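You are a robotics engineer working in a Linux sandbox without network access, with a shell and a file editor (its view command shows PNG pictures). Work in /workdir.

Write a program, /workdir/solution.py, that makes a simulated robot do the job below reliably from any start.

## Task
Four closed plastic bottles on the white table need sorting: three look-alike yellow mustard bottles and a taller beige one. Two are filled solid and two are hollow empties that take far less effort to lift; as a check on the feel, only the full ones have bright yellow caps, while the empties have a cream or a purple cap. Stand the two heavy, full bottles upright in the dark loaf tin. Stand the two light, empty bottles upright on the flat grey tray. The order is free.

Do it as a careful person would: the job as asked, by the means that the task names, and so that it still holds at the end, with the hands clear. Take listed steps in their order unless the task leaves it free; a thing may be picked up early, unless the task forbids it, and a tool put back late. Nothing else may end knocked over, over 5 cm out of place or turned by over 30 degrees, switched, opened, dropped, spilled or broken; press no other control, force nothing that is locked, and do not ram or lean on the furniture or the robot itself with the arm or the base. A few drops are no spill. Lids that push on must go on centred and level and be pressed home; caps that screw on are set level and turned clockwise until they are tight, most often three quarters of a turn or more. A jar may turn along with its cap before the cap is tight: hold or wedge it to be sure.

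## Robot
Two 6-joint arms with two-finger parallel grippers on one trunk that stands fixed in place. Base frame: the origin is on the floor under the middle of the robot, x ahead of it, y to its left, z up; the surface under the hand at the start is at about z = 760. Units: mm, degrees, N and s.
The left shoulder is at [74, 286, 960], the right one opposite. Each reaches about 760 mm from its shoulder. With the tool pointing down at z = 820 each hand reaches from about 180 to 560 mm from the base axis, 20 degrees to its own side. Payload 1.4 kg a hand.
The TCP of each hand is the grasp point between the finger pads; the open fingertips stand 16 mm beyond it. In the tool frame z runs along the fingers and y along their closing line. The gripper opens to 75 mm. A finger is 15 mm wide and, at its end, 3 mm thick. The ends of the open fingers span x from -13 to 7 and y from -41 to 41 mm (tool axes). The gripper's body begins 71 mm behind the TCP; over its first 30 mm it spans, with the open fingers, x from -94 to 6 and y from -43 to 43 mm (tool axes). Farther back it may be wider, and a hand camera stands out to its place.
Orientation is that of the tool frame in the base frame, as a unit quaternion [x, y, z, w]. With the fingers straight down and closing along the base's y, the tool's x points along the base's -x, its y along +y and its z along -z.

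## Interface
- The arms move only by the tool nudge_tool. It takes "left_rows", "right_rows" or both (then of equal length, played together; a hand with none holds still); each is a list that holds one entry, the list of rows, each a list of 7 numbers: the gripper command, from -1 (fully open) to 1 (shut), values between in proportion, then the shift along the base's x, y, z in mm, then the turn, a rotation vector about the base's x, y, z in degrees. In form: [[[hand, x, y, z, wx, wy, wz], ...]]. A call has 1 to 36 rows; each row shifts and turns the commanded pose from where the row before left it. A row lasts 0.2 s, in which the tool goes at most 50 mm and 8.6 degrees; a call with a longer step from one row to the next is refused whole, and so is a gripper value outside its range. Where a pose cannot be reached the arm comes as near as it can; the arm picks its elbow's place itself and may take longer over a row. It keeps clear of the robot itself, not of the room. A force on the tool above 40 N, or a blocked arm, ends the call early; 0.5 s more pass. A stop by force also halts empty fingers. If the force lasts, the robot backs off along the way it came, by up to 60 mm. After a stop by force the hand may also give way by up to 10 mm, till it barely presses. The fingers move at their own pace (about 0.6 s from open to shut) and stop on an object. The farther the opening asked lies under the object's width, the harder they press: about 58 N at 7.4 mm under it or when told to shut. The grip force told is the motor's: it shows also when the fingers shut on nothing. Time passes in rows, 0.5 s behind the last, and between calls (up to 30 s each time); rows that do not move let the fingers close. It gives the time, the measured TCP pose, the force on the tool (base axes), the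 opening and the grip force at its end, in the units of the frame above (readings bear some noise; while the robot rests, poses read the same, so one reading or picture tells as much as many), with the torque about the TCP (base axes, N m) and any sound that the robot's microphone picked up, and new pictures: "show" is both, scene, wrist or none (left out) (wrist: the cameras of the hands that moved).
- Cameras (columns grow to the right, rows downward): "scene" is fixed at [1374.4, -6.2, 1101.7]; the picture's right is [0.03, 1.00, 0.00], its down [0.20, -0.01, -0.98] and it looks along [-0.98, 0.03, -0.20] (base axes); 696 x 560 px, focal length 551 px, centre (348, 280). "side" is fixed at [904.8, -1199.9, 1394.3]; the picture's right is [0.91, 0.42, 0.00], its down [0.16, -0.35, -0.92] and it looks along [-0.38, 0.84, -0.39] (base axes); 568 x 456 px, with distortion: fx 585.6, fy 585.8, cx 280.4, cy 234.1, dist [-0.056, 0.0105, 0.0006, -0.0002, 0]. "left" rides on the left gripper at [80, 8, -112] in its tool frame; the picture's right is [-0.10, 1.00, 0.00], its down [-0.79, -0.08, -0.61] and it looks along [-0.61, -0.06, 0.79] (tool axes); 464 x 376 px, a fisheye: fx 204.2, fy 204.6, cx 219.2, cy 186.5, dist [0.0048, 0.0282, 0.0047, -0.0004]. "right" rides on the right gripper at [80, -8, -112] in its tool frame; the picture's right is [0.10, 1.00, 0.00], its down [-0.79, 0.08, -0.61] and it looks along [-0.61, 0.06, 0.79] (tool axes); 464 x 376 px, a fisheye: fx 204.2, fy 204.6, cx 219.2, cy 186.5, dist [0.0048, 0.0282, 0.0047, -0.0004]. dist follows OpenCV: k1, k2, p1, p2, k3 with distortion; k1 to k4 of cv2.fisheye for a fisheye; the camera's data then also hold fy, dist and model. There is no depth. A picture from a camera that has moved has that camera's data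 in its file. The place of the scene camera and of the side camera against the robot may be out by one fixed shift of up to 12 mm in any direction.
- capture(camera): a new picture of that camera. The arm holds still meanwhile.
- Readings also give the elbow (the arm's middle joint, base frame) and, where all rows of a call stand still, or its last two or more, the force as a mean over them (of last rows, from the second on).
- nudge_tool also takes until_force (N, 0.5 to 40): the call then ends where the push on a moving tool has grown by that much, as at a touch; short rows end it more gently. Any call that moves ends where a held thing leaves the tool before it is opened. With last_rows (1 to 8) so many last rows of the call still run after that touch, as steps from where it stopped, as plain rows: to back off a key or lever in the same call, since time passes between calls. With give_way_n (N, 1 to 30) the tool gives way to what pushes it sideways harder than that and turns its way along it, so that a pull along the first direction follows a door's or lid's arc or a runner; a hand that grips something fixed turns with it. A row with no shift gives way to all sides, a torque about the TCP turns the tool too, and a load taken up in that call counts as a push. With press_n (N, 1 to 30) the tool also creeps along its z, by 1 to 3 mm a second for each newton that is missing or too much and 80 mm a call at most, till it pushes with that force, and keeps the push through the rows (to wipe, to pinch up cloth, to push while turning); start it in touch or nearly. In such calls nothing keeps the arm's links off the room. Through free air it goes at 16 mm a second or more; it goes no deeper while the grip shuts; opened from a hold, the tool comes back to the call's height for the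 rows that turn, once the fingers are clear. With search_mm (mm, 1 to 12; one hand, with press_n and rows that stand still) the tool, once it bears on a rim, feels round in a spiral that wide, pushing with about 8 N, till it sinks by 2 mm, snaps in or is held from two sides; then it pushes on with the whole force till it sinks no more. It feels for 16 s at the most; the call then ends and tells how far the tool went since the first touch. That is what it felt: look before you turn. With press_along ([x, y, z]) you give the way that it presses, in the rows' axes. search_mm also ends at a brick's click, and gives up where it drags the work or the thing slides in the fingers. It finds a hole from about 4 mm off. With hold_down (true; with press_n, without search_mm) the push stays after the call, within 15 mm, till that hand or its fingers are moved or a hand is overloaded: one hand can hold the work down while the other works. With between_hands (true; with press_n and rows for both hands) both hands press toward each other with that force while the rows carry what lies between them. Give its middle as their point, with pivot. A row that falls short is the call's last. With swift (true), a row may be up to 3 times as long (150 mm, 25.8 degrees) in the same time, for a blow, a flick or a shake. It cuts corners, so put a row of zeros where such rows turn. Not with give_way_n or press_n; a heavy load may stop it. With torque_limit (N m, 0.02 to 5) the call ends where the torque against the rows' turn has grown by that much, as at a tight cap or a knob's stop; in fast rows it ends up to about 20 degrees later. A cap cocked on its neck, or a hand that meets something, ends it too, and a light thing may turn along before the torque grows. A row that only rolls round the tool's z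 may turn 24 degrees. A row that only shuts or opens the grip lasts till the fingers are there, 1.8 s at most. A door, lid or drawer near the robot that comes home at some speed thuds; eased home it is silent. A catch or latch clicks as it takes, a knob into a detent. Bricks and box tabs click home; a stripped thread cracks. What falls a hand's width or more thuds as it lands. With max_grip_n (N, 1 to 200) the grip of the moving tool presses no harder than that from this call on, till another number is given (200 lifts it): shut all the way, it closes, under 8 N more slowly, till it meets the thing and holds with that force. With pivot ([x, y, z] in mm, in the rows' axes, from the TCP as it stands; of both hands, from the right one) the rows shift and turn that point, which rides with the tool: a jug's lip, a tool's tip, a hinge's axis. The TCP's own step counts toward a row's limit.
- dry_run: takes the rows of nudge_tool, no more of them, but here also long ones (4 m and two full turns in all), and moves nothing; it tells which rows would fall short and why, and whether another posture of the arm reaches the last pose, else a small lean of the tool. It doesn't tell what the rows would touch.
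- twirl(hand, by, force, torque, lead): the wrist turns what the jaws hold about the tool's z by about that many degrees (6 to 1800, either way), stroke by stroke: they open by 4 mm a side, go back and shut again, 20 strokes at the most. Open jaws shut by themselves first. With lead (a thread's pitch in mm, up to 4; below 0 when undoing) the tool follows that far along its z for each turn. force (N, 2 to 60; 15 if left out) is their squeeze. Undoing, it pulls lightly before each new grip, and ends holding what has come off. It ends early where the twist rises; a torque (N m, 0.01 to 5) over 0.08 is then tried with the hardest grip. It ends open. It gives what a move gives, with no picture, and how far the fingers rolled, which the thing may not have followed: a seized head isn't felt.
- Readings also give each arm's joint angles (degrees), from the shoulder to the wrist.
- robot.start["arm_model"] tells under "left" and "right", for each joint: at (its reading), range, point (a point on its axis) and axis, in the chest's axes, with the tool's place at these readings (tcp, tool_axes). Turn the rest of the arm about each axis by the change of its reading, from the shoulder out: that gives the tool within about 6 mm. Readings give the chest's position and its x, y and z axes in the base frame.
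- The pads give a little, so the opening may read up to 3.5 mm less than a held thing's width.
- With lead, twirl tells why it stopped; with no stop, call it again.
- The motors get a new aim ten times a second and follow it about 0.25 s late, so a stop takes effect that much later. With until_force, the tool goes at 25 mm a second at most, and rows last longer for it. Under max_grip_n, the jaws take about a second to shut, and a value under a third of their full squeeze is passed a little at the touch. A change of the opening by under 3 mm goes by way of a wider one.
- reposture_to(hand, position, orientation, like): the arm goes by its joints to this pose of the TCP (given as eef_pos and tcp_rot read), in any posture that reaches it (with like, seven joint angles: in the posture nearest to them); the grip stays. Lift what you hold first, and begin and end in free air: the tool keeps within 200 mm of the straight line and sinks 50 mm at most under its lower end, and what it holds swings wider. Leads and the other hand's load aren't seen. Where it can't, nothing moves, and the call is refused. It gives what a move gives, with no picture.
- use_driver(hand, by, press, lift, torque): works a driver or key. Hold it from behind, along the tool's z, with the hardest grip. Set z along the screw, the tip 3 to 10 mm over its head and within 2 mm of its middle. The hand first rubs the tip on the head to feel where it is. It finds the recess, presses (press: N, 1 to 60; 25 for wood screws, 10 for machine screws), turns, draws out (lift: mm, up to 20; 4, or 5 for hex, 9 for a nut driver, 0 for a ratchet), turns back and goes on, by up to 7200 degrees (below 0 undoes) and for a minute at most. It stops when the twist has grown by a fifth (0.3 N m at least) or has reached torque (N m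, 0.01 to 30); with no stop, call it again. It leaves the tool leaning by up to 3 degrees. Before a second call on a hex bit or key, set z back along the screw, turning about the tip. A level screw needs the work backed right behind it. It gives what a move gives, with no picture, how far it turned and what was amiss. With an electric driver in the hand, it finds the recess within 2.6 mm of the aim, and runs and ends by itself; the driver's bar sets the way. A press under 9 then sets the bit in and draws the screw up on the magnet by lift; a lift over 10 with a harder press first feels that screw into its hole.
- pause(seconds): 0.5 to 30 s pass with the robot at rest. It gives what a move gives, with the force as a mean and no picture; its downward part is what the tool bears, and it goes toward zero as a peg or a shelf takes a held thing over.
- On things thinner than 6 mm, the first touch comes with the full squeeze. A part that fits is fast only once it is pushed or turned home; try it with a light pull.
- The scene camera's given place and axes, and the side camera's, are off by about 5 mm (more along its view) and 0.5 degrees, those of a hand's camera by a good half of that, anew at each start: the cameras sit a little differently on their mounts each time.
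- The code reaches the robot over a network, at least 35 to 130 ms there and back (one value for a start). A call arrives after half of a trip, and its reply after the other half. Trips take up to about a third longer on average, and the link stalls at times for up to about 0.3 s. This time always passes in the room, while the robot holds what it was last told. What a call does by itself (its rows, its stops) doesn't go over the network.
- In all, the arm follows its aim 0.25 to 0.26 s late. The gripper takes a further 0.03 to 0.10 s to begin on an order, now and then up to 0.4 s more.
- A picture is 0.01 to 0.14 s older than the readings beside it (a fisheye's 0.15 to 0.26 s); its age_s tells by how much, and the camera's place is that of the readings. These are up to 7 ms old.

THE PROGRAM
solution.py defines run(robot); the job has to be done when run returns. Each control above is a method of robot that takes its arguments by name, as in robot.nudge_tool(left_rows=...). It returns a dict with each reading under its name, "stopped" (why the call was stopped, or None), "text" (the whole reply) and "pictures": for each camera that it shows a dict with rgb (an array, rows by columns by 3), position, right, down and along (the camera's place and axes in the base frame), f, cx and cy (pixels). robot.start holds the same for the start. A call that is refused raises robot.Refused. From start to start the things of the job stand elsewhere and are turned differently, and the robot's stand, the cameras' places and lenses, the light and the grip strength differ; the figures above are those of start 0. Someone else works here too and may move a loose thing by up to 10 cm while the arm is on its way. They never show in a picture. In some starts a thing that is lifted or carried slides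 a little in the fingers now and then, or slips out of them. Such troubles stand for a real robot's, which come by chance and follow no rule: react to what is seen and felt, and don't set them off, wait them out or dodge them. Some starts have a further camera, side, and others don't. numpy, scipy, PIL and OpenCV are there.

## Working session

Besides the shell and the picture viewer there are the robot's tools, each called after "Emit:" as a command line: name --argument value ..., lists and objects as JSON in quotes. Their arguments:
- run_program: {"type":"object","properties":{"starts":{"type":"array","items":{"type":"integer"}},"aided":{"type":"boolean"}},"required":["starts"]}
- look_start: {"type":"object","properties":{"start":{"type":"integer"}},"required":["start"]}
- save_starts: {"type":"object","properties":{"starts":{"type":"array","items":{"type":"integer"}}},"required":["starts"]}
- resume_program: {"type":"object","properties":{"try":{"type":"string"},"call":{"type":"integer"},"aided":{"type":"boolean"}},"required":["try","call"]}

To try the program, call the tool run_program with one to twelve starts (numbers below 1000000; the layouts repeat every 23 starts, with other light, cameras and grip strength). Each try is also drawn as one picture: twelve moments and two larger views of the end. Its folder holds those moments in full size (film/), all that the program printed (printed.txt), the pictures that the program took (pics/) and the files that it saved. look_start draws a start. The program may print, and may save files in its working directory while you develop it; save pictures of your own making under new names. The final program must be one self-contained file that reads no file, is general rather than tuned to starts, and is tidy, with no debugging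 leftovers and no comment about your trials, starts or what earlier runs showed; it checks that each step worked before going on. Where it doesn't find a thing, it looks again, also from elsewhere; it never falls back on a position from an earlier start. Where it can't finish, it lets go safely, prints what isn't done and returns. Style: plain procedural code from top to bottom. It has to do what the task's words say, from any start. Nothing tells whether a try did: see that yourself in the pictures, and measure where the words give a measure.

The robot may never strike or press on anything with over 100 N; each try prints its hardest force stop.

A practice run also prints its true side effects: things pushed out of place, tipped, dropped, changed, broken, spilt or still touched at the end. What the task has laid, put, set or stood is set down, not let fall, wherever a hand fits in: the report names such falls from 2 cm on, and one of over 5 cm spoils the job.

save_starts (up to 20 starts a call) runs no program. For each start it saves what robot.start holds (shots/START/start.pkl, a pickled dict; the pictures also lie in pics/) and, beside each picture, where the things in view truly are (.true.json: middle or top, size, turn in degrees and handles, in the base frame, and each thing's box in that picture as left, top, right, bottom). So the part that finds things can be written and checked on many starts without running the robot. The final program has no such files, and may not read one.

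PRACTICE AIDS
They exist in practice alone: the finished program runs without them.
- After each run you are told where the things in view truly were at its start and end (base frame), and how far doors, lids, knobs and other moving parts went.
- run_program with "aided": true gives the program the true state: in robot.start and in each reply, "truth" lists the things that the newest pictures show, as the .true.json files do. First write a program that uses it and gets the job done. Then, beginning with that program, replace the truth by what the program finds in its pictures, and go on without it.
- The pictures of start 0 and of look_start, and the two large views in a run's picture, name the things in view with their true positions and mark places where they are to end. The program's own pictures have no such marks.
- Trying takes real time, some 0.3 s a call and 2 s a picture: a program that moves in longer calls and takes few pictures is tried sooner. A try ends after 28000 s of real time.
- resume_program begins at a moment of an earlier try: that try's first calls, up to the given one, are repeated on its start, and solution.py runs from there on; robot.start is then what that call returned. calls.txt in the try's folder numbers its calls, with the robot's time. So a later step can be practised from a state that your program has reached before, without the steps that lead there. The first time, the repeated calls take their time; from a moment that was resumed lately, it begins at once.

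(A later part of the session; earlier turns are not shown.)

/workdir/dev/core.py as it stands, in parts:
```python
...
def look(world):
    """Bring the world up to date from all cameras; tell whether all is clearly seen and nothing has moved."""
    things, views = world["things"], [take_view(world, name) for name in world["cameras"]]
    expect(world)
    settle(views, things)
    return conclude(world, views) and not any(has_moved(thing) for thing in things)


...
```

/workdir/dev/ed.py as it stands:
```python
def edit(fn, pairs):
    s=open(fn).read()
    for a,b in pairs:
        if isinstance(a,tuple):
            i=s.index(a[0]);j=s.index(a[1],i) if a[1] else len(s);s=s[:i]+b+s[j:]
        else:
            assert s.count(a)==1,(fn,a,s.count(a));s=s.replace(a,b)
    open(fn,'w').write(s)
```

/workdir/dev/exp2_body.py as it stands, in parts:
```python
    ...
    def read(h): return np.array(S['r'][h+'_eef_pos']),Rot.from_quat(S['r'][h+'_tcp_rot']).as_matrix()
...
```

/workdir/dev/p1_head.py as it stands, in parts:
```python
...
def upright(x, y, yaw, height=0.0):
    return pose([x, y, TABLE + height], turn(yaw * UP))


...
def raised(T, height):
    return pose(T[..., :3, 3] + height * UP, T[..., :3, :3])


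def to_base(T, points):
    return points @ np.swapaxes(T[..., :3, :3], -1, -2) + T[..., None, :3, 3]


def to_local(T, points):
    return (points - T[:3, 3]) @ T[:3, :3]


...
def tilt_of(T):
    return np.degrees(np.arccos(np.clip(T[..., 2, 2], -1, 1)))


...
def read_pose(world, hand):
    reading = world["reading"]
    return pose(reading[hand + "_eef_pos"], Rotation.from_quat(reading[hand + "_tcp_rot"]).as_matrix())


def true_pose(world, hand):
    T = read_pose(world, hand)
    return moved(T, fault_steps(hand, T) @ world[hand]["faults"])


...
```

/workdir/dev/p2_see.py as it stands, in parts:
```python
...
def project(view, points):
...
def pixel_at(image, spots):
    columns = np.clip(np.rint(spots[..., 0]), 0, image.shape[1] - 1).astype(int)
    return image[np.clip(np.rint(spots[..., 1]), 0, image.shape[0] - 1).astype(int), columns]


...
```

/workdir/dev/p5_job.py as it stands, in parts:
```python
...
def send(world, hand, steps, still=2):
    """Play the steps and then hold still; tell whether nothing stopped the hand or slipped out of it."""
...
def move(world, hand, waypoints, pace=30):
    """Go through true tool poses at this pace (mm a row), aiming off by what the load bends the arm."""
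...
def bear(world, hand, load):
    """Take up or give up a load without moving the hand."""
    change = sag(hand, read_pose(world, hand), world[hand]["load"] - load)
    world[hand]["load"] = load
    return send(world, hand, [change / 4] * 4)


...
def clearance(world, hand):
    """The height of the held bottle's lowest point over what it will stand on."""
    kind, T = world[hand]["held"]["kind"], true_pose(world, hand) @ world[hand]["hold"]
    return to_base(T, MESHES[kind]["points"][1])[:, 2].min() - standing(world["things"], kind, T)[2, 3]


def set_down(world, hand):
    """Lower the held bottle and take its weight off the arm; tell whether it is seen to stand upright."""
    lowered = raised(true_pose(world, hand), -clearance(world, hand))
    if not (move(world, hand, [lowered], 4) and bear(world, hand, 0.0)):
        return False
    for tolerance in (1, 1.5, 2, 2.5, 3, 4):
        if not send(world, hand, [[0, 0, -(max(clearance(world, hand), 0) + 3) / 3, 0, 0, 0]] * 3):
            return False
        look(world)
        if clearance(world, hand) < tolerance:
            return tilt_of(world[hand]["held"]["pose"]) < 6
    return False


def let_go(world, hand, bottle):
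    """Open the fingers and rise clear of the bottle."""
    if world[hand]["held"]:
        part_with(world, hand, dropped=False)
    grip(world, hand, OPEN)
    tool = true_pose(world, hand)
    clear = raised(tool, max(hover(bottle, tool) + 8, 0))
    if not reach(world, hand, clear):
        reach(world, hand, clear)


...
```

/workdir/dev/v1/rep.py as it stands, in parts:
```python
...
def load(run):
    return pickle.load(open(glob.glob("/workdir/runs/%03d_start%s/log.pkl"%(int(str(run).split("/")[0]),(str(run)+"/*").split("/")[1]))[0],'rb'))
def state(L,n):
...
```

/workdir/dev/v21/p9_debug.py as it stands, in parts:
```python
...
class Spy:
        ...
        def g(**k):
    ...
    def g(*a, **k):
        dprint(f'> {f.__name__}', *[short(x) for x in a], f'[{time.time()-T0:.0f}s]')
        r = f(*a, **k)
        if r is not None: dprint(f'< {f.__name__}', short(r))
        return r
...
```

```bash
cd /workdir/dev; cat > t32.py <<'E'
import re,glob,sys,numpy as np
for d in sorted(sum([glob.glob('/workdir/runs/%03d_start*'%int(a)) for a in sys.argv[1:]],[])):
    L=open(d+'/debug.txt').read().split('\n'); mv=[];out=None;kind=None
    for i,l in enumerate(L):
        m=re.match(r'\s+#(\d+) t\d+ (\w) g(-?\d) n\d+ d\[(.*?)\] p\[(.*?)\] F\[(.*?)\] op (\S+)',l)
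        if m:
            dz=float(m.group(4).split()[2]);p=[float(x) for x in m.group(5).split(',')];F=float(m.group(6).split(',')[2])
            if out is not None: out+=f' [{dz:.0f}>{p[2]-mv[-1][1][2]:.1f} F{F:.1f}]'
            mv.append((dz,p,F,float(m.group(7))))
        if l.startswith('> pick_up'): kind=l.split()[3].split('(')[0]
        if l.startswith('> set_down'): out=f"{d.split('/')[-1][1:]:12s}{kind:5s} {'body' if mv[-1][3]>45 else 'cap '} last {mv[-1][0]:.0f} F{mv[-1][2]:.1f}:"
        if out is not None and l.startswith('   look'):
            p=mv[-1][1]
            c=[[float(x) for x in w] for w in re.findall(r'(?:mustF?|tallF?)\((-?\d+),(-?\d+),(-?[\d.]+);',l)]
            c=min(c,key=lambda c:np.hypot(c[0]-p[0],c[1]-p[1]));out+=f' see{c[2]-4:.1f}'
        if out is not None and 'TRUTH' in l:
            c=[(k,[float(x) for x in w]) for k,*w in re.findall(r'(clean|honey|mild|musta)\(\[(-?\d+),(-?\d+),(-?\d+)\]',l)]
            k,c=min(c,key=lambda c:np.hypot(c[1][0]-p[0],c[1][1]-p[1]));out+=f"/{c[2]-(885 if k=='clean' else 844):.0f}"
        if l.startswith('< set_down'): print(out,l.split()[-1][0]);out=None
E
python3 t32.py 11 12 14 > t32.out; grep -v mustF t32.out | cut -c1-210
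```

```text
11_start13  tall  cap  last -3 F-0.6: [-13>-9.0 F1.2] [-7>-3.7 F1.0] [-3>-0.1 F2.8] see0.9/1 T
11_start13  must  cap  last -3 F1.7: [-13>-13.4 F1.9] [-8>-1.3 F2.5] [-3>0.1 F2.7] see-1.5/0 T
11_start15  tall  cap  last -1 F0.0: [-12>-10.9 F1.9] [-6>-0.2 F2.7] [-4>0.0 F4.8] see2.1/1 [-5>0.1 F5.7] see2.8/1 [-5>0.4 F6.5] see3.4/1 [-5>-0.4 F8.3] see3.7/2 T
11_start15  must  cap  last -2 F0.6: [-12>-9.5 F1.6] [-4>-2.8 F0.7] [-3>-0.1 F2.9] see-1.0/0 T
11_start18  tall  cap  last 2 F-1.5: [-10>-6.3 F1.6] [-6>-1.9 F-0.2] [-5>-0.2 F3.5] see2.7/1 [-6>-0.5 F5.7] see1.9/1 [-4>0.0 F6.5] see2.7/1 [-5>-0.1 F7.2] see2.8/0 T
11_start18  must  cap  last 1 F0.5: [-11>-9.9 F2.0] [-5>-2.1 F0.9] [-3>-0.2 F2.8] see-0.8/0 T
11_start20  tall  cap  last 3 F-0.5: [-12>-7.5 F0.8] [-7>-3.9 F0.2] [-4>-0.1 F2.3] see1.1/1 T
11_start20  must  cap  last 4 F-1.0: [-12>-5.6 F2.0] [-6>-5.8 F1.9] [-3>-0.7 F2.5] see-0.5/0 T
11_start21  tall  cap  last 2 F-2.3: [-12>-2.8 F0.1] [-8>-6.5 F-0.9] [-6>-1.1 F1.7] see1.8/1 [-5>-0.3 F2.3] see1.7/1 T
11_start21  must  cap  last 3 F-0.1: [-11>-5.3 F1.6] [-4>-2.9 F1.7] [-5>-3.9 F2.2] see-1.5/0 T
11_start22  tall  cap  last -2 F0.4: [-14>-9.8 F2.0] [-11>-0.5 F1.3] [-6>0.0 F3.5] see3.7/1 [-6>0.0 F4.1] see4.3/1 [-6>0.2 F4.5] see4.8/1 [-7>-0.2 F5.3] see5.1/2 [-6>-0.1 F5.4] see5.6/2 [-6>0.0 F6.1] see6.0/2 T
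11_start22  must  cap  last 6 F-1.4: [-10>-3.4 F1.6] [-6>-6.0 F0.1] [-4>-1.3 F1.8] see-1.3/0 T
11_start32  tall  cap  last -31 F1.5: [-13>-11.9 F1.5] [-8>-0.5 F1.4] [-4>-0.2 F3.9] see0.0/0 T
11_start32  must  cap  last 7 F-2.5: [-12>1.3 F0.1] [-12>-6.5 F-0.4] [-10>-3.3 F1.5] see4.2/6 [-7>-6.3 F2.2] see-2.2/0 T
11_start9   tall  cap  last 3 F-3.3: [-11>-2.5 F0.8] [-8>-6.0 F-0.8] [-6>-3.2 F0.6] see-0.2/1 T
11_start9   must  cap  last -4 F1.7: [-13>-13.0 F1.4] [-11>-1.3 F1.6] [-3>-0.2 F3.0] see-0.9/0 T
12_start23  must  cap  last 1 F-0.3: [-10>-6.1 F2.2] [-8>-3.9 F1.4] [-3>0.0 F2.4] see-0.3/1 T
12_start23  tall  cap  last 2 F1.4: [-12>-8.5 F1.4] [-4>-2.4 F0.6] [-4>0.0 F3.9] see1.4/1 [-4>-0.1 F5.8] see1.6/1 T
12_start24  tall  cap  last -1 F0.7: [-10>-5.7 F1.4] [-10>-2.4 F1.9] [-5>-0.3 F3.0] see3.1/1 [-6>0.3 F3.9] see3.5/1 [-6>-0.1 F4.8] see3.8/1 [-6>-0.3 F5.1] see3.7/1 [-6>-0.4 F5.4] see3.5/1 [-6>-0.3 F6.3] see3.6/
12_start24  must  cap  last -8 F2.2: [-14>-14.6 F1.8] [-7>-0.7 F1.7] [-3>-0.2 F3.5] see-1.3/0 T
12_start25  tall  cap  last 2 F-2.5: [-10>-4.7 F1.2] [-8>-4.4 F0.9] [-4>-0.2 F2.2] see1.0/1 T
12_start25  must  cap  last -6 F1.3: [-13>-14.0 F1.6] [-4>-1.7 F1.5] [-3>-0.1 F3.7] see-2.2/0 T
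12_start26  tall  cap  last -7 F0.8: [-11>-9.5 F1.7] [-7>-1.9 F1.1] [-3>-0.2 F3.1] see0.0/1 T
12_start26  must  cap  last 2 F-2.5: [-10>3.4 F0.9] [-11>-7.7 F0.6] [-9>-6.3 F1.2] see-0.1/2 T
12_start27  tall  cap  last -32 F1.8: [-12>-12.4 F1.6] [-9>-0.9 F1.3] [-3>0.0 F3.0] see-1.0/1 T
12_start27  must  cap  last -4 F1.4: [-11>-10.3 F2.1] [-4>-2.4 F2.2] [-3>0.0 F3.0] see-1.7/0 T
12_start28  tall  cap  last -1 F1.1: [-12>-10.5 F1.8] [-7>-0.2 F3.0] [-4>-0.4 F3.8] see2.0/1 [-5>0.3 F4.7] see2.8/1 [-5>-0.3 F5.1] see3.0/1 [-5>0.0 F6.5] see3.6/2 T
12_start28  must  cap  last -30 F1.9: [-11>-10.0 F2.2] [-9>-3.1 F1.4] [-3>-0.2 F2.8] see-1.8/0 T
12_start29  tall  cap  last -10 F1.5: [-12>-10.3 F2.0] [-9>-0.4 F3.9] [-4>-0.1 F2.9] see1.8/1 [-4>0.1 F3.6] see2.0/1 T
12_start29  must  cap  last -6 F1.4: [-14>-15.6 F2.0] [-11>-0.5 F2.1] [-3>-0.2 F2.6] see-1.4/0 T
12_start30  tall  cap  last 2 F0.3: [-11>-8.9 F1.4] [-10>-0.6 F2.0] [-4>-0.1 F3.4] see1.9/1 [-5>0.3 F3.9] see2.6/1 [-5>-0.2 F3.9] see2.7/1 T
12_start30  must  cap  last -6 F1.7: [-12>-10.7 F1.6] [-10>-2.9 F2.5] [-3>-0.1 F3.1] see-1.2/0 T
12_start31  tall  cap  last 3 F-1.3: [-11>-7.5 F0.3] [-8>-2.7 F1.0] [-4>-0.3 F3.1] see1.9/1 [-5>0.2 F2.1] see2.5/1 [-5>0.0 F4.5] see2.9/1 [-5>-0.2 F5.4] see2.9/1 T
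12_start31  must  cap  last -3 F2.0: [-12>-12.3 F1.9] [-5>-2.3 F0.6] [-3>-0.3 F3.3] see-2.1/0 T
12_start33  tall  cap  last 2 F-2.3: [-10>-6.7 F1.9] [-7>-1.9 F2.3] [-4>-0.8 F4.7] see1.6/0 [-4>0.2 F5.0] see2.4/0 [-5>-0.3 F5.9] see2.4/1 T
12_start33  must  cap  last -2 F0.2: [-13>-8.6 F1.4] [-11>-5.7 F2.3] [-3>-0.1 F2.5] see-1.5/0 T
12_start34  tall  cap  last 2 F-0.6: [-12>-9.0 F0.7] [-8>-1.6 F0.5] [-4>-0.2 F2.6] see2.2/1 [-5>0.2 F3.8] see2.7/1 [-5>0.2 F3.5] see3.0/1 T
12_start34  must  cap  last -3 F1.1: [-11>-9.4 F1.9] [-9>-2.0 F2.1] [-3>-0.2 F3.2] see-0.6/0 T
12_start35  tall  cap  last 2 F-2.9: [-11>-4.6 F1.4] [-7>-4.9 F1.4] [-4>-1.2 F2.3] see0.5/1 T
12_start35  must  cap  last 3 F-0.8: [-12>-5.3 F1.9] [-7>-5.5 F0.9] [-4>-2.7 F1.9] see-1.1/0 T
14_start1   tall  cap  last 7 F-1.4: [-12>-3.4 F0.7] [-10>-7.2 F-0.5] [-4>-0.3 F1.2] see1.8/1 [-4>0.2 F1.9] see2.1/1 [-5>0.0 F2.8] see2.4/1 T
14_start1   must  body last -14 F2.5: [-12>-10.7 F2.4] [-7>-1.8 F2.0] [-3>-0.1 F3.0] see-0.1/0 T
14_start14  tall  cap  last 2 F-1.5: [-11>-8.5 F1.3] [-7>-3.0 F-0.2] [-3>-0.2 F0.6] see0.1/1 T
14_start14  must  body last -2 F1.4: [-12>-11.6 F1.4] [-5>-0.3 F3.0] [-3>0.0 F3.9] see-0.1/1 T
14_start17  tall  cap  last -6 F1.7: [-13>-11.7 F1.7] [-5>-0.3 F2.4] [-4>-0.2 F2.5] see0.6/1 T
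14_start17  must  body last -3 F1.6: [-10>-9.9 F2.1] [-11>-0.4 F2.8] [-3>-0.1 F3.3] see0.6/0 T
14_start18  tall  cap  last -8 F1.5: [-13>-10.6 F2.6] [-6>-0.2 F3.8] [-5>-0.3 F5.4] see2.5/1 [-5>-0.2 F6.3] see1.3/0 T
14_start18  must  cap  last 3 F1.8: [-12>-10.8 F2.0] [-5>-1.7 F1.7] [-3>-0.3 F2.9] see-1.3/0 T
14_start205 tall  cap  last -29 F1.2: [-12>-6.5 F1.5] [-8>-5.8 F0.7] [-3>-0.2 F1.6] see-0.1/1 T
14_start205 must  body last -11 F1.4: [-13>-12.9 F1.6] [-4>-0.2 F2.0] [-3>-0.4 F4.7] see-0.5/0 T
14_start209 tall  cap  last -4 F1.9: [-12>-10.9 F1.8] [-8>-1.2 F0.6] [-3>-0.1 F2.1] see0.0/1 T
14_start209 must  body last -5 F0.3: [-11>-9.5 F2.0] [-4>-2.2 F0.7] [-3>-0.1 F2.4] see-0.3/0 T
14_start22  tall  cap  last -4 F-0.6: [-11>-8.1 F1.9] [-10>-0.5 F1.8] [-6>0.1 F3.5] see3.4/1 [-6>-0.1 F3.9] see3.9/1 [-6>0.2 F5.0] see4.4/1 [-6>0.0 F5.0] see4.7/2 [-6>-0.1 F5.1] see5.1/2 [-6>-0.1 F5.6] see6.0/2
14_start22  must  body last -2 F-1.4: [-13>0.5 F1.9] [-6>-4.7 F1.4] [-12>-8.8 F3.1] see0.5/1 T
14_start23  tall  cap  last -6 F1.7: [-11>-10.1 F2.1] [-7>-0.4 F0.3] [-4>-0.1 F4.0] see0.6/1 T
14_start23  must  cap  last 3 F-1.2: [-10>-3.9 F1.8] [-4>-4.1 F1.4] [-4>-3.0 F2.7] see-2.0/0 T
14_start3   tall  cap  last -6 F-0.3: [-12>-10.2 F1.6] [-6>-0.3 F2.0] [-4>-0.4 F3.8] see1.1/1 T
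14_start3   must  cap  last 2 F-1.2: [-11>1.0 F1.8] [-11>-10.1 F1.1] [-5>-3.5 F2.2] see-1.4/0 T
14_start33  tall  cap  last -4 F0.5: [-13>-11.8 F2.3] [-7>-0.1 F1.6] [-4>-0.2 F3.6] see1.6/1 [-4>-0.3 F6.6] see2.0/0 [-5>0.1 F5.8] see2.6/1 [-5>-0.2 F7.3] see2.6/1 T
14_start33  must  cap  last 3 F-1.9: [-10>2.5 F1.0] [-11>-5.1 F0.9] [-10>-9.2 F2.1] see-1.4/0 T
14_start8   tall  cap  last -6 F1.2: [-13>-10.9 F2.3] [-7>-0.3 F2.8] [-4>-0.5 F3.6] see2.0/1 [-5>0.0 F5.8] see2.6/1 [-5>0.0 F5.6] see2.9/1 [-6>-0.8 F7.4] see2.7/1 T
14_start8   must  cap  last 2 F-1.1: [-9>-2.3 F1.7] [-5>-4.3 F-0.0] [-6>-4.6 F1.7] see-1.8/0 T
14_start9   tall  cap  last -7 F0.7: [-12>-12.3 F1.6] [-8>-0.7 F2.1] [-3>-0.1 F3.5] see-0.6/1 T
14_start9   must  cap  last 4 F-2.5: [-10>3.7 F0.0] [-12>-6.6 F-0.4] [-10>-4.4 F1.2] see4.1/5 [-7>-3.9 F1.2] see-0.1/1 T
```

```bash
cd /workdir/dev; sleep 2; grep mustF t32.out | cut -c1-190
```

```text
11_start13  mustF cap  last -6 F-1.3: [-10>-7.5 F-1.6] [-40>-5.7 F2.8] [-3>-0.3 F4.5] see-1.5/0 T
11_start13  mustF cap  last 5 F-6.8: [-12>-2.9 F-1.6] [-32>-10.5 F0.5] [-3>-0.1 F1.6] see0.0/0 T
11_start15  mustF cap  last -26 F-1.9: [-12>-11.1 F-0.9] [-40>-2.5 F2.9] [-3>-0.2 F4.0] see-0.4/0 T
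11_start15  mustF cap  last -5 F-1.4: [-12>-11.4 F-1.7] [-29>-1.6 F2.1] [-3>-0.3 F4.8] see-0.4/0 T
11_start18  mustF cap  last 0 F-2.7: [-11>-9.4 F-1.1] [-20>-1.2 F2.3] [-3>-0.3 F5.2] see0.8/1 T
11_start18  mustF cap  last 7 F-4.9: [-10>-4.1 F-2.4] [-18>-7.2 F-0.1] [-3>0.1 F2.3] see-0.6/0 T
11_start20  mustF cap  last -3 F-2.7: [-11>-9.5 F-1.6] [-30>-2.5 F2.0] [-3>-0.2 F4.2] see-0.2/0 T
11_start20  mustF cap  last -27 F-1.4: [-13>-12.3 F-1.6] [-30>-1.9 F3.0] [-3>-0.2 F5.0] see-0.2/0 T
11_start21  mustF cap  last -6 F-2.1: [-10>-7.6 F-1.5] [-30>-3.4 F0.8] [-3>-0.2 F3.5] see0.0/0 T
11_start21  mustF cap  last -28 F-1.5: [-12>-11.7 F-0.9] [-30>-1.2 F2.2] [-3>-0.2 F4.8] see0.1/0 T
11_start22  mustF cap  last -4 F-1.8: [-14>-14.4 F-1.6] [-52>-2.5 F3.4] [-3>-0.2 F4.0] see-1.6/0 T
11_start32  mustF cap  last -28 F-1.5: [-11>-10.6 F-1.5] [-23>-0.9 F2.6] [-3>-0.4 F4.4] see-0.1/0 T
11_start32  mustF cap  last 4 F-6.5: [-11>-1.7 F-2.2] [-19>-9.6 F-0.9] [-3>-0.1 F0.5] see1.4/1 T
11_start9   mustF cap  last -3 F-1.9: [-12>-11.8 F-1.6] [-22>-0.9 F2.0] [-3>-0.3 F4.9] see-0.2/0 T
11_start9   mustF cap  last -28 F-1.9: [-11>-9.9 F-2.8] [-18>-2.2 F2.4] [-3>-0.1 F4.5] see1.7/1 T
12_start23  mustF cap  last -3 F-5.5: [-11>-5.6 F-2.1] [-23>-6.2 F1.7] [-3>-0.2 F3.6] see-0.5/0 T
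12_start23  mustF cap  last 4 F-7.6: [-11>-2.0 F-1.8] [-18>-9.5 F-1.3] [-3>-0.2 F1.6] see0.6/1 T
12_start24  mustF cap  last 5 F-6.9: [-10>-2.0 F-3.2] [-53>-10.9 F-1.4] [-3>-0.3 F0.1] see-0.9/0 T
12_start24  mustF cap  last -28 F-1.8: [-13>-12.6 F-1.5] [-32>-1.7 F2.1] [-3>-0.2 F4.7] see-0.1/0 T
12_start25  mustF cap  last -10 F-2.5: [-13>-12.3 F-1.4] [-36>-1.4 F2.7] [-3>-0.2 F4.0] see0.0/0 T
12_start25  mustF cap  last -8 F-1.2: [-12>-10.9 F-1.0] [-32>-1.7 F2.2] [-3>-0.2 F3.7] see0.1/0 T
12_start26  mustF cap  last -2 F-5.5: [-13>-7.7 F-2.6] [-30>-6.8 F-0.4] [-3>-0.4 F0.5] see-0.2/0 T
12_start26  mustF cap  last -28 F-1.8: [-13>-13.1 F-2.1] [-21>-1.0 F3.3] [-3>-0.1 F6.3] see0.2/0 T
12_start27  mustF cap  last -28 F-1.8: [-11>-11.2 F-1.3] [-22>-0.9 F1.8] [-3>-0.1 F4.3] see-0.5/0 T
12_start27  mustF cap  last -28 F-1.2: [-11>-10.8 F-2.0] [-49>-3.7 F3.3] [-3>-0.2 F3.0] see-0.8/0 T
12_start28  mustF cap  last -3 F-4.7: [-10>-5.5 F-1.9] [-35>-6.9 F3.0] [-3>0.0 F3.5] see-0.3/0 T
12_start28  mustF cap  last -5 F-2.6: [-11>-8.9 F-2.1] [-25>-3.2 F0.5] [-3>-0.2 F3.8] see-0.3/0 T
12_start29  mustF cap  last 2 F-5.2: [-13>-5.3 F-3.3] [-53>-10.6 F0.0] [-3>0.0 F0.2] see-0.2/1 T
12_start29  mustF cap  last -8 F-1.1: [-11>-10.1 F-1.2] [-35>-2.3 F2.5] [-3>-0.5 F5.1] see-0.5/0 T
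12_start30  mustF cap  last -2 F-1.2: [-11>-11.3 F-1.9] [-29>-0.7 F3.7] [-3>-0.1 F5.1] see-0.2/0 T
12_start30  mustF cap  last 6 F-5.6: [-10>-4.4 F-1.9] [-20>-6.7 F0.4] [-3>-0.1 F2.5] see-0.5/0 T
12_start31  mustF cap  last -3 F-2.0: [-11>-9.2 F-2.0] [-28>-2.3 F1.6] [-3>-0.2 F3.4] see0.3/0 T
12_start31  mustF cap  last -11 F-1.9: [-12>-12.3 F-1.1] [-25>-1.3 F3.7] [-3>-0.1 F3.1] see-0.1/0 T
12_start33  mustF cap  last -2 F-2.0: [-12>-11.2 F-1.6] [-25>-1.9 F1.5] [-3>-0.5 F3.8] see-0.3/0 T
12_start33  mustF cap  last 4 F-6.4: [-12>-6.9 F-1.7] [-17>-4.7 F-0.2] [-3>-0.3 F4.0] see0.9/0 T
12_start34  mustF cap  last 2 F-5.9: [-10>-2.5 F-1.7] [-29>-8.6 F1.3] [-3>0.0 F3.4] see0.4/0 T
12_start34  mustF cap  last -30 F-2.0: [-11>-10.6 F-1.5] [-23>-1.5 F3.9] [-3>-0.1 F5.4] see0.1/0 T
12_start35  mustF cap  last -2 F-4.0: [-13>-8.3 F-2.2] [-28>-7.0 F0.8] [-3>-0.2 F2.9] see-1.0/0 T
12_start35  mustF cap  last -3 F-4.3: [-11>-9.2 F-1.3] [-20>-2.9 F1.4] [-3>-0.1 F3.6] see0.3/0 T
14_start1   mustF body last -7 F-1.9: [-14>-10.7 F-1.4] [-45>-2.3 F2.8] [-3>-0.5 F4.0] see3.4/0 [-6>-0.4 F5.4] see4.2/0 [-6>-0.3 F6.0] see4.4/0 [-7>-0.3 F6.9] see4.2/0 [-7>-0.3 F8.9] see4.4/
14_start1   mustF body last 3 F-1.5: [-12>-10.1 F-1.1] [-43>-1.8 F1.0] [-3>-0.2 F3.4] see1.4/1 T
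14_start14  mustF body last -29 F-2.1: [-12>-9.8 F-0.7] [-28>-1.7 F2.2] [-4>-0.2 F3.7] see3.3/0 [-6>-0.5 F6.7] see3.8/0 [-6>-0.2 F7.6] see4.0/0 [-6>-0.7 F9.7] see4.2/0 [-7>-0.5 F11.1] see4.4
14_start14  mustF body last -29 F-1.9: [-12>-8.8 F-1.2] [-29>-1.6 F2.9] [-5>-0.5 F5.4] see4.0/0 [-7>-0.5 F7.6] see4.4/0 [-7>-0.4 F8.7] see4.7/0 [-8>-0.6 F10.1] see4.9/0 [-8>-0.7 F12.2] see4.
14_start14  mustF body last -6 F-2.2: [-12>-10.0 F-1.9] [-25>-2.7 F2.0] [-3>-0.5 F3.5] see1.3/0 T
14_start14  mustF cap  last 6 F-5.9: [-11>-3.2 F-2.8] [-30>-9.5 F-0.7] [-3>-0.2 F1.1] see-0.3/0 T
14_start17  mustF body last -29 F-2.2: [-12>-9.2 F-1.5] [-33>-1.7 F2.0] [-3>-0.3 F4.3] see2.6/0 [-6>-0.2 F6.6] see3.2/0 [-6>-0.3 F7.7] see3.2/0 [-6>-0.2 F10.3] see3.4/0 [-6>-0.1 F12.3] see4.
14_start17  mustF cap  last -8 F-2.4: [-11>-8.1 F-1.9] [-28>-3.3 F3.4] [-3>-0.4 F4.3] see0.2/0 T
14_start18  mustF body last -8 F-2.3: [-11>-9.6 F-1.7] [-19>-1.8 F3.3] [-3>-0.2 F5.0] see0.4/0 T
14_start18  mustF body last 3 F-5.8: [-13>-3.2 F-2.6] [-18>-10.3 F-1.6] [-3>-0.2 F0.8] see0.7/1 T
14_start205 mustF body last 4 F-7.0: [-12>1.2 F-2.8] [-31>-11.7 F1.2] [-4>-0.5 F1.7] see2.1/0 [-5>-0.7 F2.5] see1.7/0 [-5>0.1 F3.9] see1.5/0 T
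14_start205 mustF body last -29 F-1.3: [-11>-9.8 F-0.5] [-22>-1.0 F2.7] [-3>-0.1 F4.8] see0.5/0 T
14_start209 mustF body last -30 F-1.3: [-12>-9.4 F-0.7] [-41>-1.5 F2.8] [-4>-0.9 F2.7] see0.6/0 T
14_start209 mustF cap  last -1 F-2.4: [-12>-11.2 F-1.1] [-28>-1.3 F3.3] [-3>-0.1 F4.3] see0.3/0 T
14_start22  mustF cap  last -27 F-1.8: [-12>-11.3 F-1.8] [-50>-3.4 F3.2] [-3>-0.2 F3.6] see-1.4/0 T
14_start22  mustF body last -6 F-2.7: [-11>-7.9 F-2.1] [-38>-5.8 F2.0] [-3>0.0 F2.3] see-0.8/0 T
14_start23  mustF body last -28 F-1.3: [-11>-10.7 F-1.4] [-26>-1.4 F3.5] [-3>-0.2 F4.2] see-0.1/0 T
14_start23  mustF cap  last -28 F-2.0: [-10>-9.2 F-0.5] [-17>-1.1 F2.7] [-3>-0.1 F3.0] see0.5/0 T
14_start3   mustF body last -4 F-2.2: [-13>-12.5 F-1.8] [-28>-1.6 F3.4] [-3>-0.4 F6.0] see-0.1/0 T
14_start3   mustF cap  last -29 F-1.7: [-13>-11.8 F-1.9] [-21>-2.1 F2.5] [-3>-0.2 F3.4] see-0.2/0 T
14_start33  mustF body last -29 F-1.8: [-12>-11.3 F-1.6] [-26>-1.5 F2.1] [-3>-0.2 F3.7] see-0.1/0 T
14_start33  mustF body last -1 F-5.5: [-12>-3.7 F-2.1] [-18>-8.6 F-0.0] [-3>-0.2 F2.4] see0.7/0 T
14_start8   mustF body last 4 F-5.7: [-11>-1.6 F-2.4] [-26>-11.0 F-0.4] [-3>-0.2 F1.7] see0.0/0 T
14_start8   mustF body last -5 F-2.6: [-13>-11.8 F-1.9] [-26>-2.0 F2.5] [-3>-0.2 F4.2] see0.0/0 T
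14_start9   mustF body last -29 F-1.9: [-13>-8.9 F-1.0] [-19>-1.2 F3.3] [-6>-0.7 F7.0] see4.2/0 [-7>-0.3 F9.3] see4.7/0 [-7>-0.6 F10.8] see5.1/0 [-8>-0.3 F14.8] see5.6/0 [-8>0.4 F17.5] see6.
14_start9   mustF body last 6 F-6.0: [-10>0.7 F-2.3] [-20>-12.0 F-0.8] [-3>-0.1 F1.1] see-1.5/0 T
14_start9   mustF body last 3 F-6.0: [-12>-1.9 F-2.4] [-17>-3.2 F0.6] [-9>-0.7 F4.4] see6.3/1 [-9>-1.2 F7.1] see5.4/0 [-7>-0.5 F9.5] see4.9/0 [-6>-0.8 F12.7] see4.4/0 [-6>-0.3 F14.8] see4.0/
```

```bash
cd /workdir/dev; cat rep.py | head -40; python3 rep.py 14/9 142:left,scene,right 112:left; ls ../view
```

```text
import os,sys,pickle,glob,time
os.environ['OMP_NUM_THREADS']='1';os.environ['OPENBLAS_NUM_THREADS']='1'
exec(''.join(open('/workdir/dev/'+f).read() for f in ['p1_head.py','p2_see.py','p3_look.py','p4_plan.py','p5_job.py','draw.py']))
np.set_printoptions(precision=1,suppress=True,linewidth=200)
def load(run):
    return pickle.load(open(glob.glob("/workdir/runs/%03d_start%s/log.pkl"%(int(str(run).split("/")[0]),(str(run)+"/*").split("/")[1]))[0],'rb'))
def state(L,n):
    start,LOG,STATES=L
    n,things,vs,cams=[s for s in STATES if s[0]==n][0]
    idx=[i for i in range(n) if LOG[i][0]=='capture'][-len(vs):]
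    views=[];truth={}
    for i,v in zip(idx,vs):
        w={k:dict(c) for k,c in cams.items()}
        w['reading']=([start]+[e[2] for e in LOG[:i] if e[0]!='capture'])[-1]
        view=make_view(w,v['name'],LOG[i][2]['pictures'][v['name']]);view['pose']=v['pose'];view['guess']=v['guess'];views.append(view)
        for t in LOG[i][2].get('truth',[]): truth[t['name']]=t
    w['things']=[dict(t) for t in things];w['cameras']=list(cams);w['truth']=truth
    return w,views,w['things']
if __name__=='__main__':
    L=load(sys.argv[1]);ims=[]
    for a in sys.argv[2:]:
        n,_,names=a.partition(':')
        w,views,things=state(L,int(n))
        ims+=[draw(v,things,scale=2 if v['name'] in HANDS else 1.35) for v in views if not names or v['name'] in names]
    sheet(ims,'a.png')
a.jpg
a.png
b.png
crops.jpg
l0.jpg
sc0.jpg
sc1.jpg
si0.jpgTraceback (most recent call last):
  File "/workdir/dev/rep.py", line 23, in <module>
    w,views,things=state(L,int(n))
                   ~~~~~^^^^^^^^^^
  File "/workdir/dev/rep.py", line 9, in state
    n,things,vs,cams=[s for s in STATES if s[0]==n][0]
                     ~~~~~~~~~~~~~~~~~~~~~~~~~~~~~~^^^
IndexError: list index out of range
```

```bash
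cd /workdir/dev; python3 rep.py 14/9 142:left,scene,right 118:left
```

```text
(no output)
```

View /workdir/view/a.png

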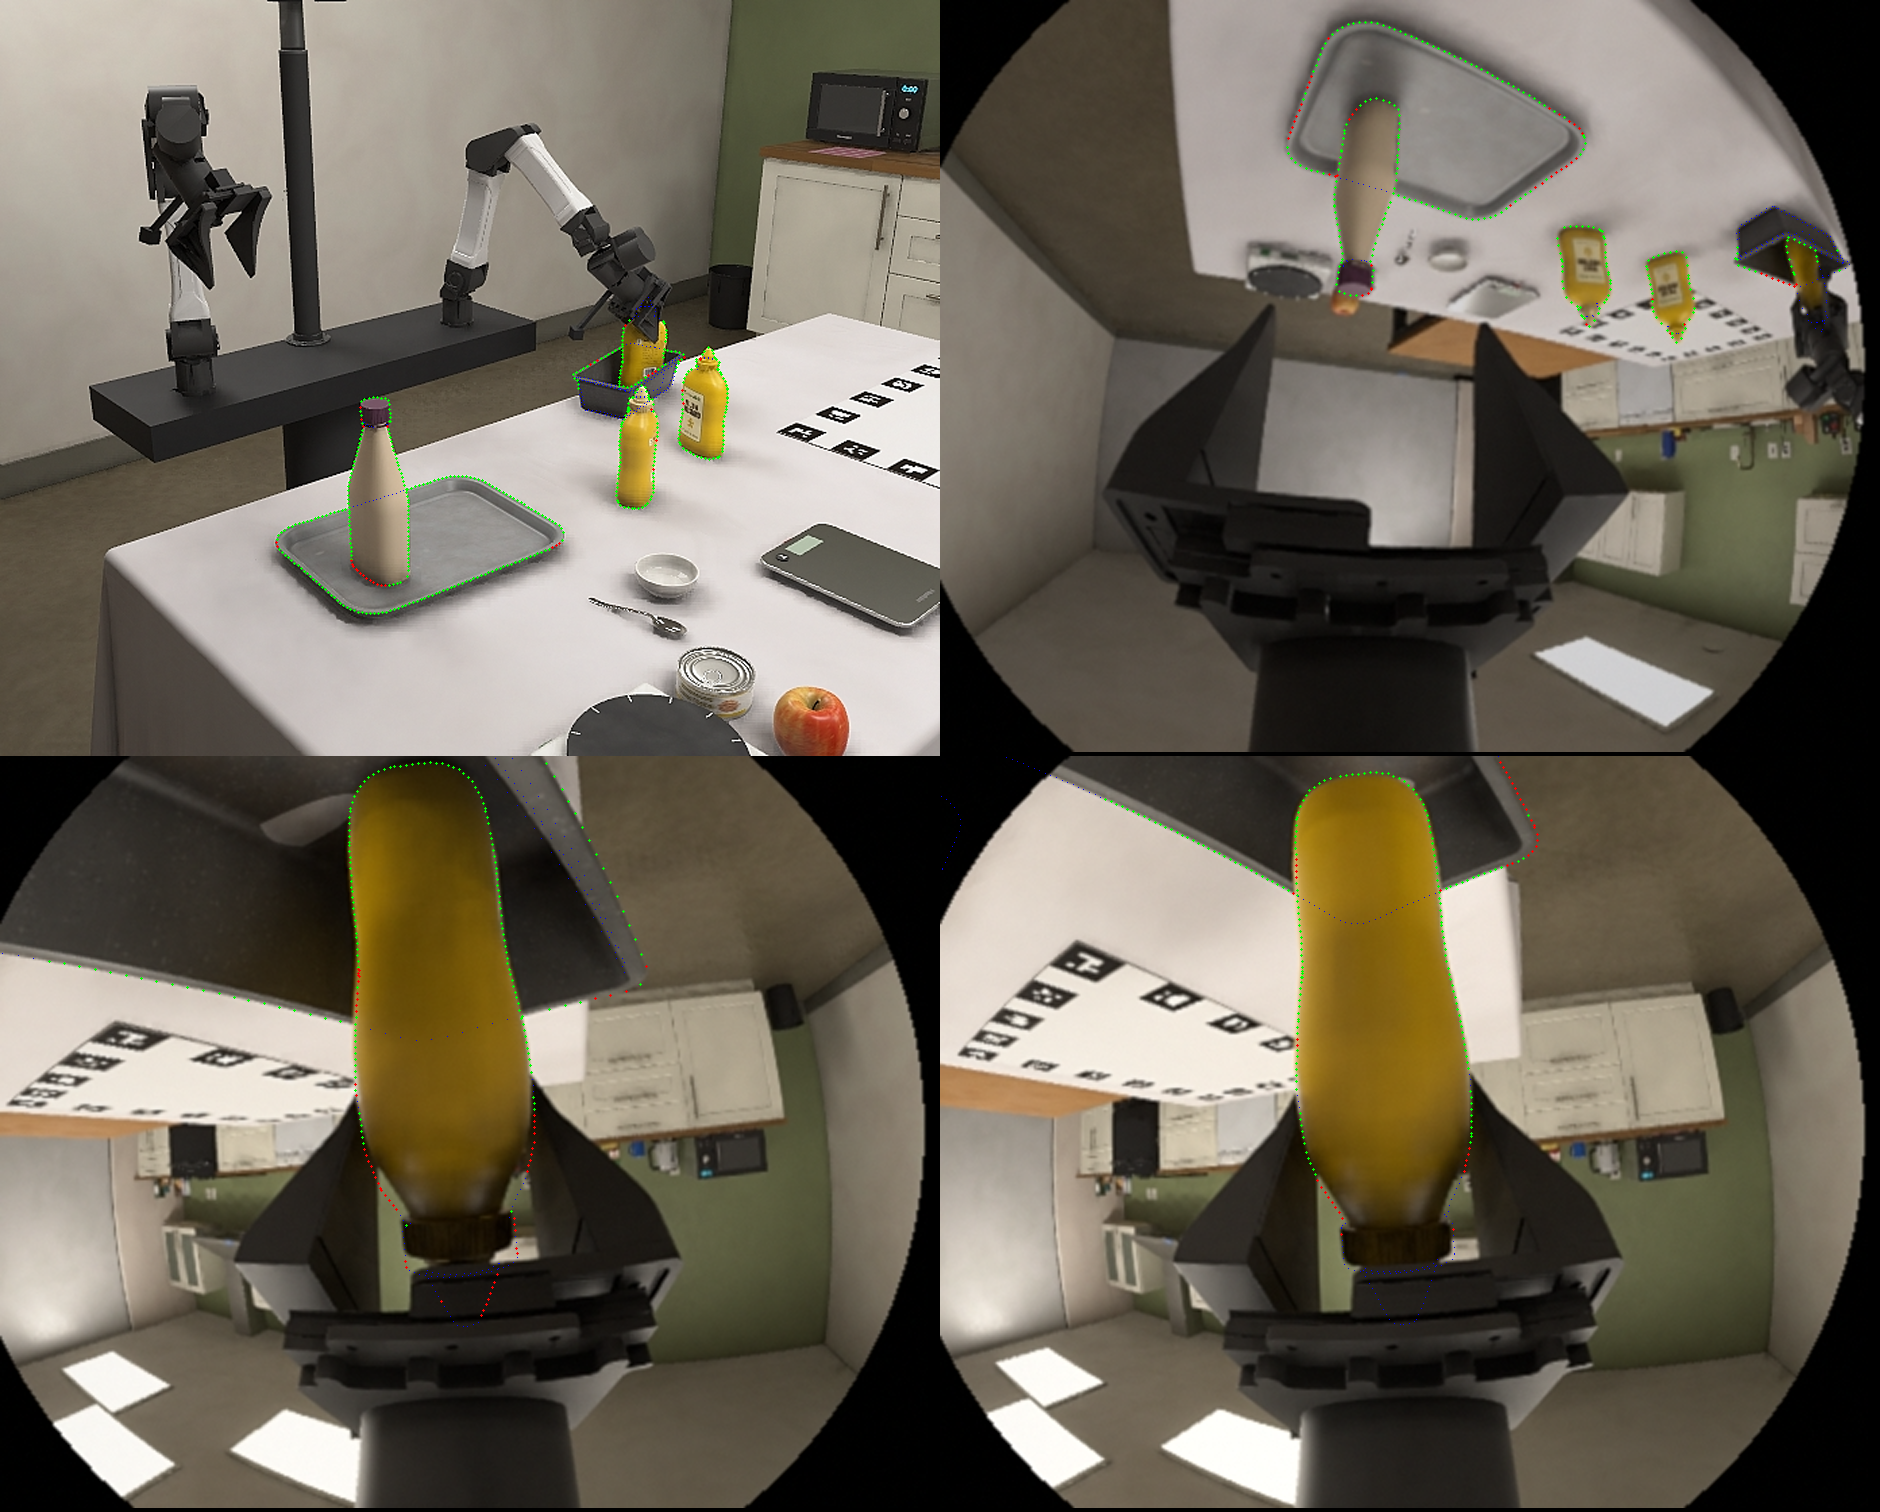

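```bash
cd /workdir/dev; python3 - <<'E'
from ed import edit
edit('p5_job.py',[(('def set_down','def let_go'),'''def set_down(world, hand):
    """Lower the held bottle and take its weight off the arm; tell whether it is felt and seen to stand upright."""
    lowered = raised(true_pose(world, hand), -clearance(world, hand))
    if not (move(world, hand, [lowered], 4) and bear(world, hand, 0.0)):
        return False
    stalls = 0
    for _ in range(5):
        height = read_pose(world, hand)[2, 3]
        if stalls == 2 or not send(world, hand, [[0, 0, -(max(clearance(world, hand), 0) + 3) / 3, 0, 0, 0]] * 3):
            break
        stalls += height - read_pose(world, hand)[2, 3] < 1.2
        look(world)
        if clearance(world, hand) < 0.5 + 3.5 * stalls:
            return tilt_of(world[hand]["held"]["pose"]) < 6
    return False


''')])
E
cat t29.py; cat > t33.py <<'E'
from rep import *
for run,n in (('14/9',142),('14/14',151),('14/17',147),('14/1',202)):
    L=load(run); n=min((s[0] for s in L[2]),key=lambda k:abs(k-n))
    w,views,things=state(L,n); t=[t for t in things if t['hand']][0]; v=[v for v in views if v['name']==t['hand']][0]
    print(run,n)
    away=np.sign(to_local(t['pose'],v['pose'][:3,3])[0])
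    for z,x,y in ((5,42,0),(5,30,20),(120,38,12),(130,36,10),(138,30,8),(144,22,6),(156,17,6),(156,12,14),(156,12,-14)):
        p=to_base(t['pose'],np.array([[away*x,y,z-3.]]));r,g,b=pixel_at(cv2.GaussianBlur(v['image'],(0,0),0.6),project(v,p))[0]
        print('   z',z,'r %.2f g/r %.2f b/r %.2f'%(r,g/(r+.01),b/(r+.01)),end=';')
    print()
E
python3 t33.py
```

```text
exec(open('t23.py').read().split("def one(r)")[0])
if os.environ.get('PATCH'): exec(open(os.environ['PATCH']).read())
def truths(L,n,k):
    return {t['name']:t for e in L[1][n-k:n] for t in e[2].get('truth',[]) if 'centre' in t}
def one(r):
    L=load(r);start,LOG,ST=L;w,ok,sh=surveyed(L);out=[];last=ST[0][0]
    for S in ST[1:]:
        n=S[0]
        if len(S[2])>4: break
        for i in range(last,n):
            name,k,rep=LOG[i]
            if name=='capture': w['robot'].pics.update(rep['pictures']);continue
            for h in HANDS:
                if h+'_rows' not in k: continue
                g=k[h+'_rows'][0][0][0]
                if g<0 and w[h]['held']: part_with(w,h,False)
                w['reading']=rep
                if w[h]['held'] and not on_cap(w,h): part_with(w,h,True)
                if g>0 and not w[h]['held'] and on_cap(w,h):
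                    T=true_pose(w,h);b=min(w['things'][2:],key=lambda b:norm(b['pose'][:2,3]-T[:2,3]));w[h].update(held=b,hold=inv(T)@b['pose'])
        last=n;holds={h:w[h]['hold'] for h in HANDS};t0=time.time();ok=look(w);dt=time.time()-t0
        tr=truths(L,n,len(S[2]))
        for h in HANDS:
            b=w[h]['held']
            if b:
                c=to_base(b['pose'],np.array([[0,0,80 if b['kind']=='mustard' else 121.]]))[0]
                t=min([t for nm,t in tr.items() if nm.endswith('bottle')],key=lambda t:norm(c-t['centre']))
                pl=place_for(w,b);tp=tr.get('loaf tin' if b['full'] else 'object tray')
                near=tp and norm(c[:2]-pl['pose'][:2,3])<130
                e=(c-t['centre'])-np.r_[pl['pose'][:2,3]-tp['centre'][:2],0] if near else np.full(3,np.nan)
                out.append((r,n,b['kind'],b['full'],e,float(tilt_of(b['pose'])),t['tilt'],step_between(holds[h],w[h]['hold']),ok,dt))
        if not any(w[h]['held'] for h in HANDS): out.append((r,n,None,None,np.full(3,np.nan),0,0,np.zeros(6),ok,dt))
    return out
if __name__=='__main__':
    from multiprocessing import Pool
    A=sum(Pool(2).map(one,sys.argv[1:],1),[]);pickle.dump(A,open('t29.pkl','wb'))
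    for a in A:
        if norm(a[4])>4 or abs(a[5]-a[6])>1.6 or norm(a[7][:3])>3 or not a[8]: print(*a[:5],'%.1f'%a[5],*a[6:9],'%.0fs'%a[9])
    for full in (True,False):
        E=np.array([a[4] for a in A if a[3]==full]);print(full,'mean',np.nanmean(E,0),'sd',np.nanstd(E,0),'max',np.nanmax(abs(E),0))
    print('looks',len(A),'slow',sum(a[9]>3 for a in A),'mean time',np.mean([a[9] for a in A]))
14/9 142
   z 5 r 0.21 g/r 0.76 b/r 0.20;   z 5 r 0.49 g/r 0.81 b/r 0.24;   z 120 r 0.55 g/r 0.77 b/r 0.17;   z 130 r 0.50 g/r 0.79 b/r 0.30;   z 138 r 0.45 g/r 0.83 b/r 0.45;   z 144 r 0.32 g/r 0.81 b/r 0.42;   z 156 r 0.15 g/r 0.69 b/r 0.14;   z 156 r 0.12 g/r 0.67 b/r 0.09;   z 156 r 0.06 g/r 0.48 b/r 0.11;
14/14 151
   z 5 r 0.21 g/r 0.76 b/r 0.18;   z 5 r 0.26 g/r 0.81 b/r 0.36;   z 120 r 0.67 g/r 0.77 b/r 0.16;   z 130 r 0.49 g/r 0.77 b/r 0.14;   z 138 r 0.28 g/r 0.78 b/r 0.30;   z 144 r 0.24 g/r 0.82 b/r 0.48;   z 156 r 0.13 g/r 0.61 b/r 0.10;   z 156 r 0.08 g/r 0.63 b/r 0.17;   z 156 r 0.10 g/r 0.66 b/r 0.10;
14/17 147
   z 5 r 0.30 g/r 0.77 b/r 0.15;   z 5 r 0.42 g/r 0.77 b/r 0.14;   z 120 r 0.57 g/r 0.78 b/r 0.17;   z 130 r 0.47 g/r 0.78 b/r 0.26;   z 138 r 0.35 g/r 0.77 b/r 0.09;   z 144 r 0.20 g/r 0.73 b/r 0.10;   z 156 r 0.08 g/r 0.57 b/r 0.08;   z 156 r 0.07 g/r 0.53 b/r 0.07;   z 156 r 0.13 g/r 0.66 b/r 0.11;
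14/1 200
   z 5 r 0.49 g/r 0.80 b/r 0.15;   z 5 r 0.40 g/r 0.78 b/r 0.22;   z 120 r 0.63 g/r 0.79 b/r 0.14;   z 130 r 0.40 g/r 0.77 b/r 0.08;   z 138 r 0.29 g/r 0.79 b/r 0.38;   z 144 r 0.21 g/r 0.81 b/r 0.47;   z 156 r 0.08 g/r 0.55 b/r 0.03;   z 156 r 0.07 g/r 0.58 b/r 0.14;   z 156 r 0.07 g/r 0.46 b/r 0.06;
```

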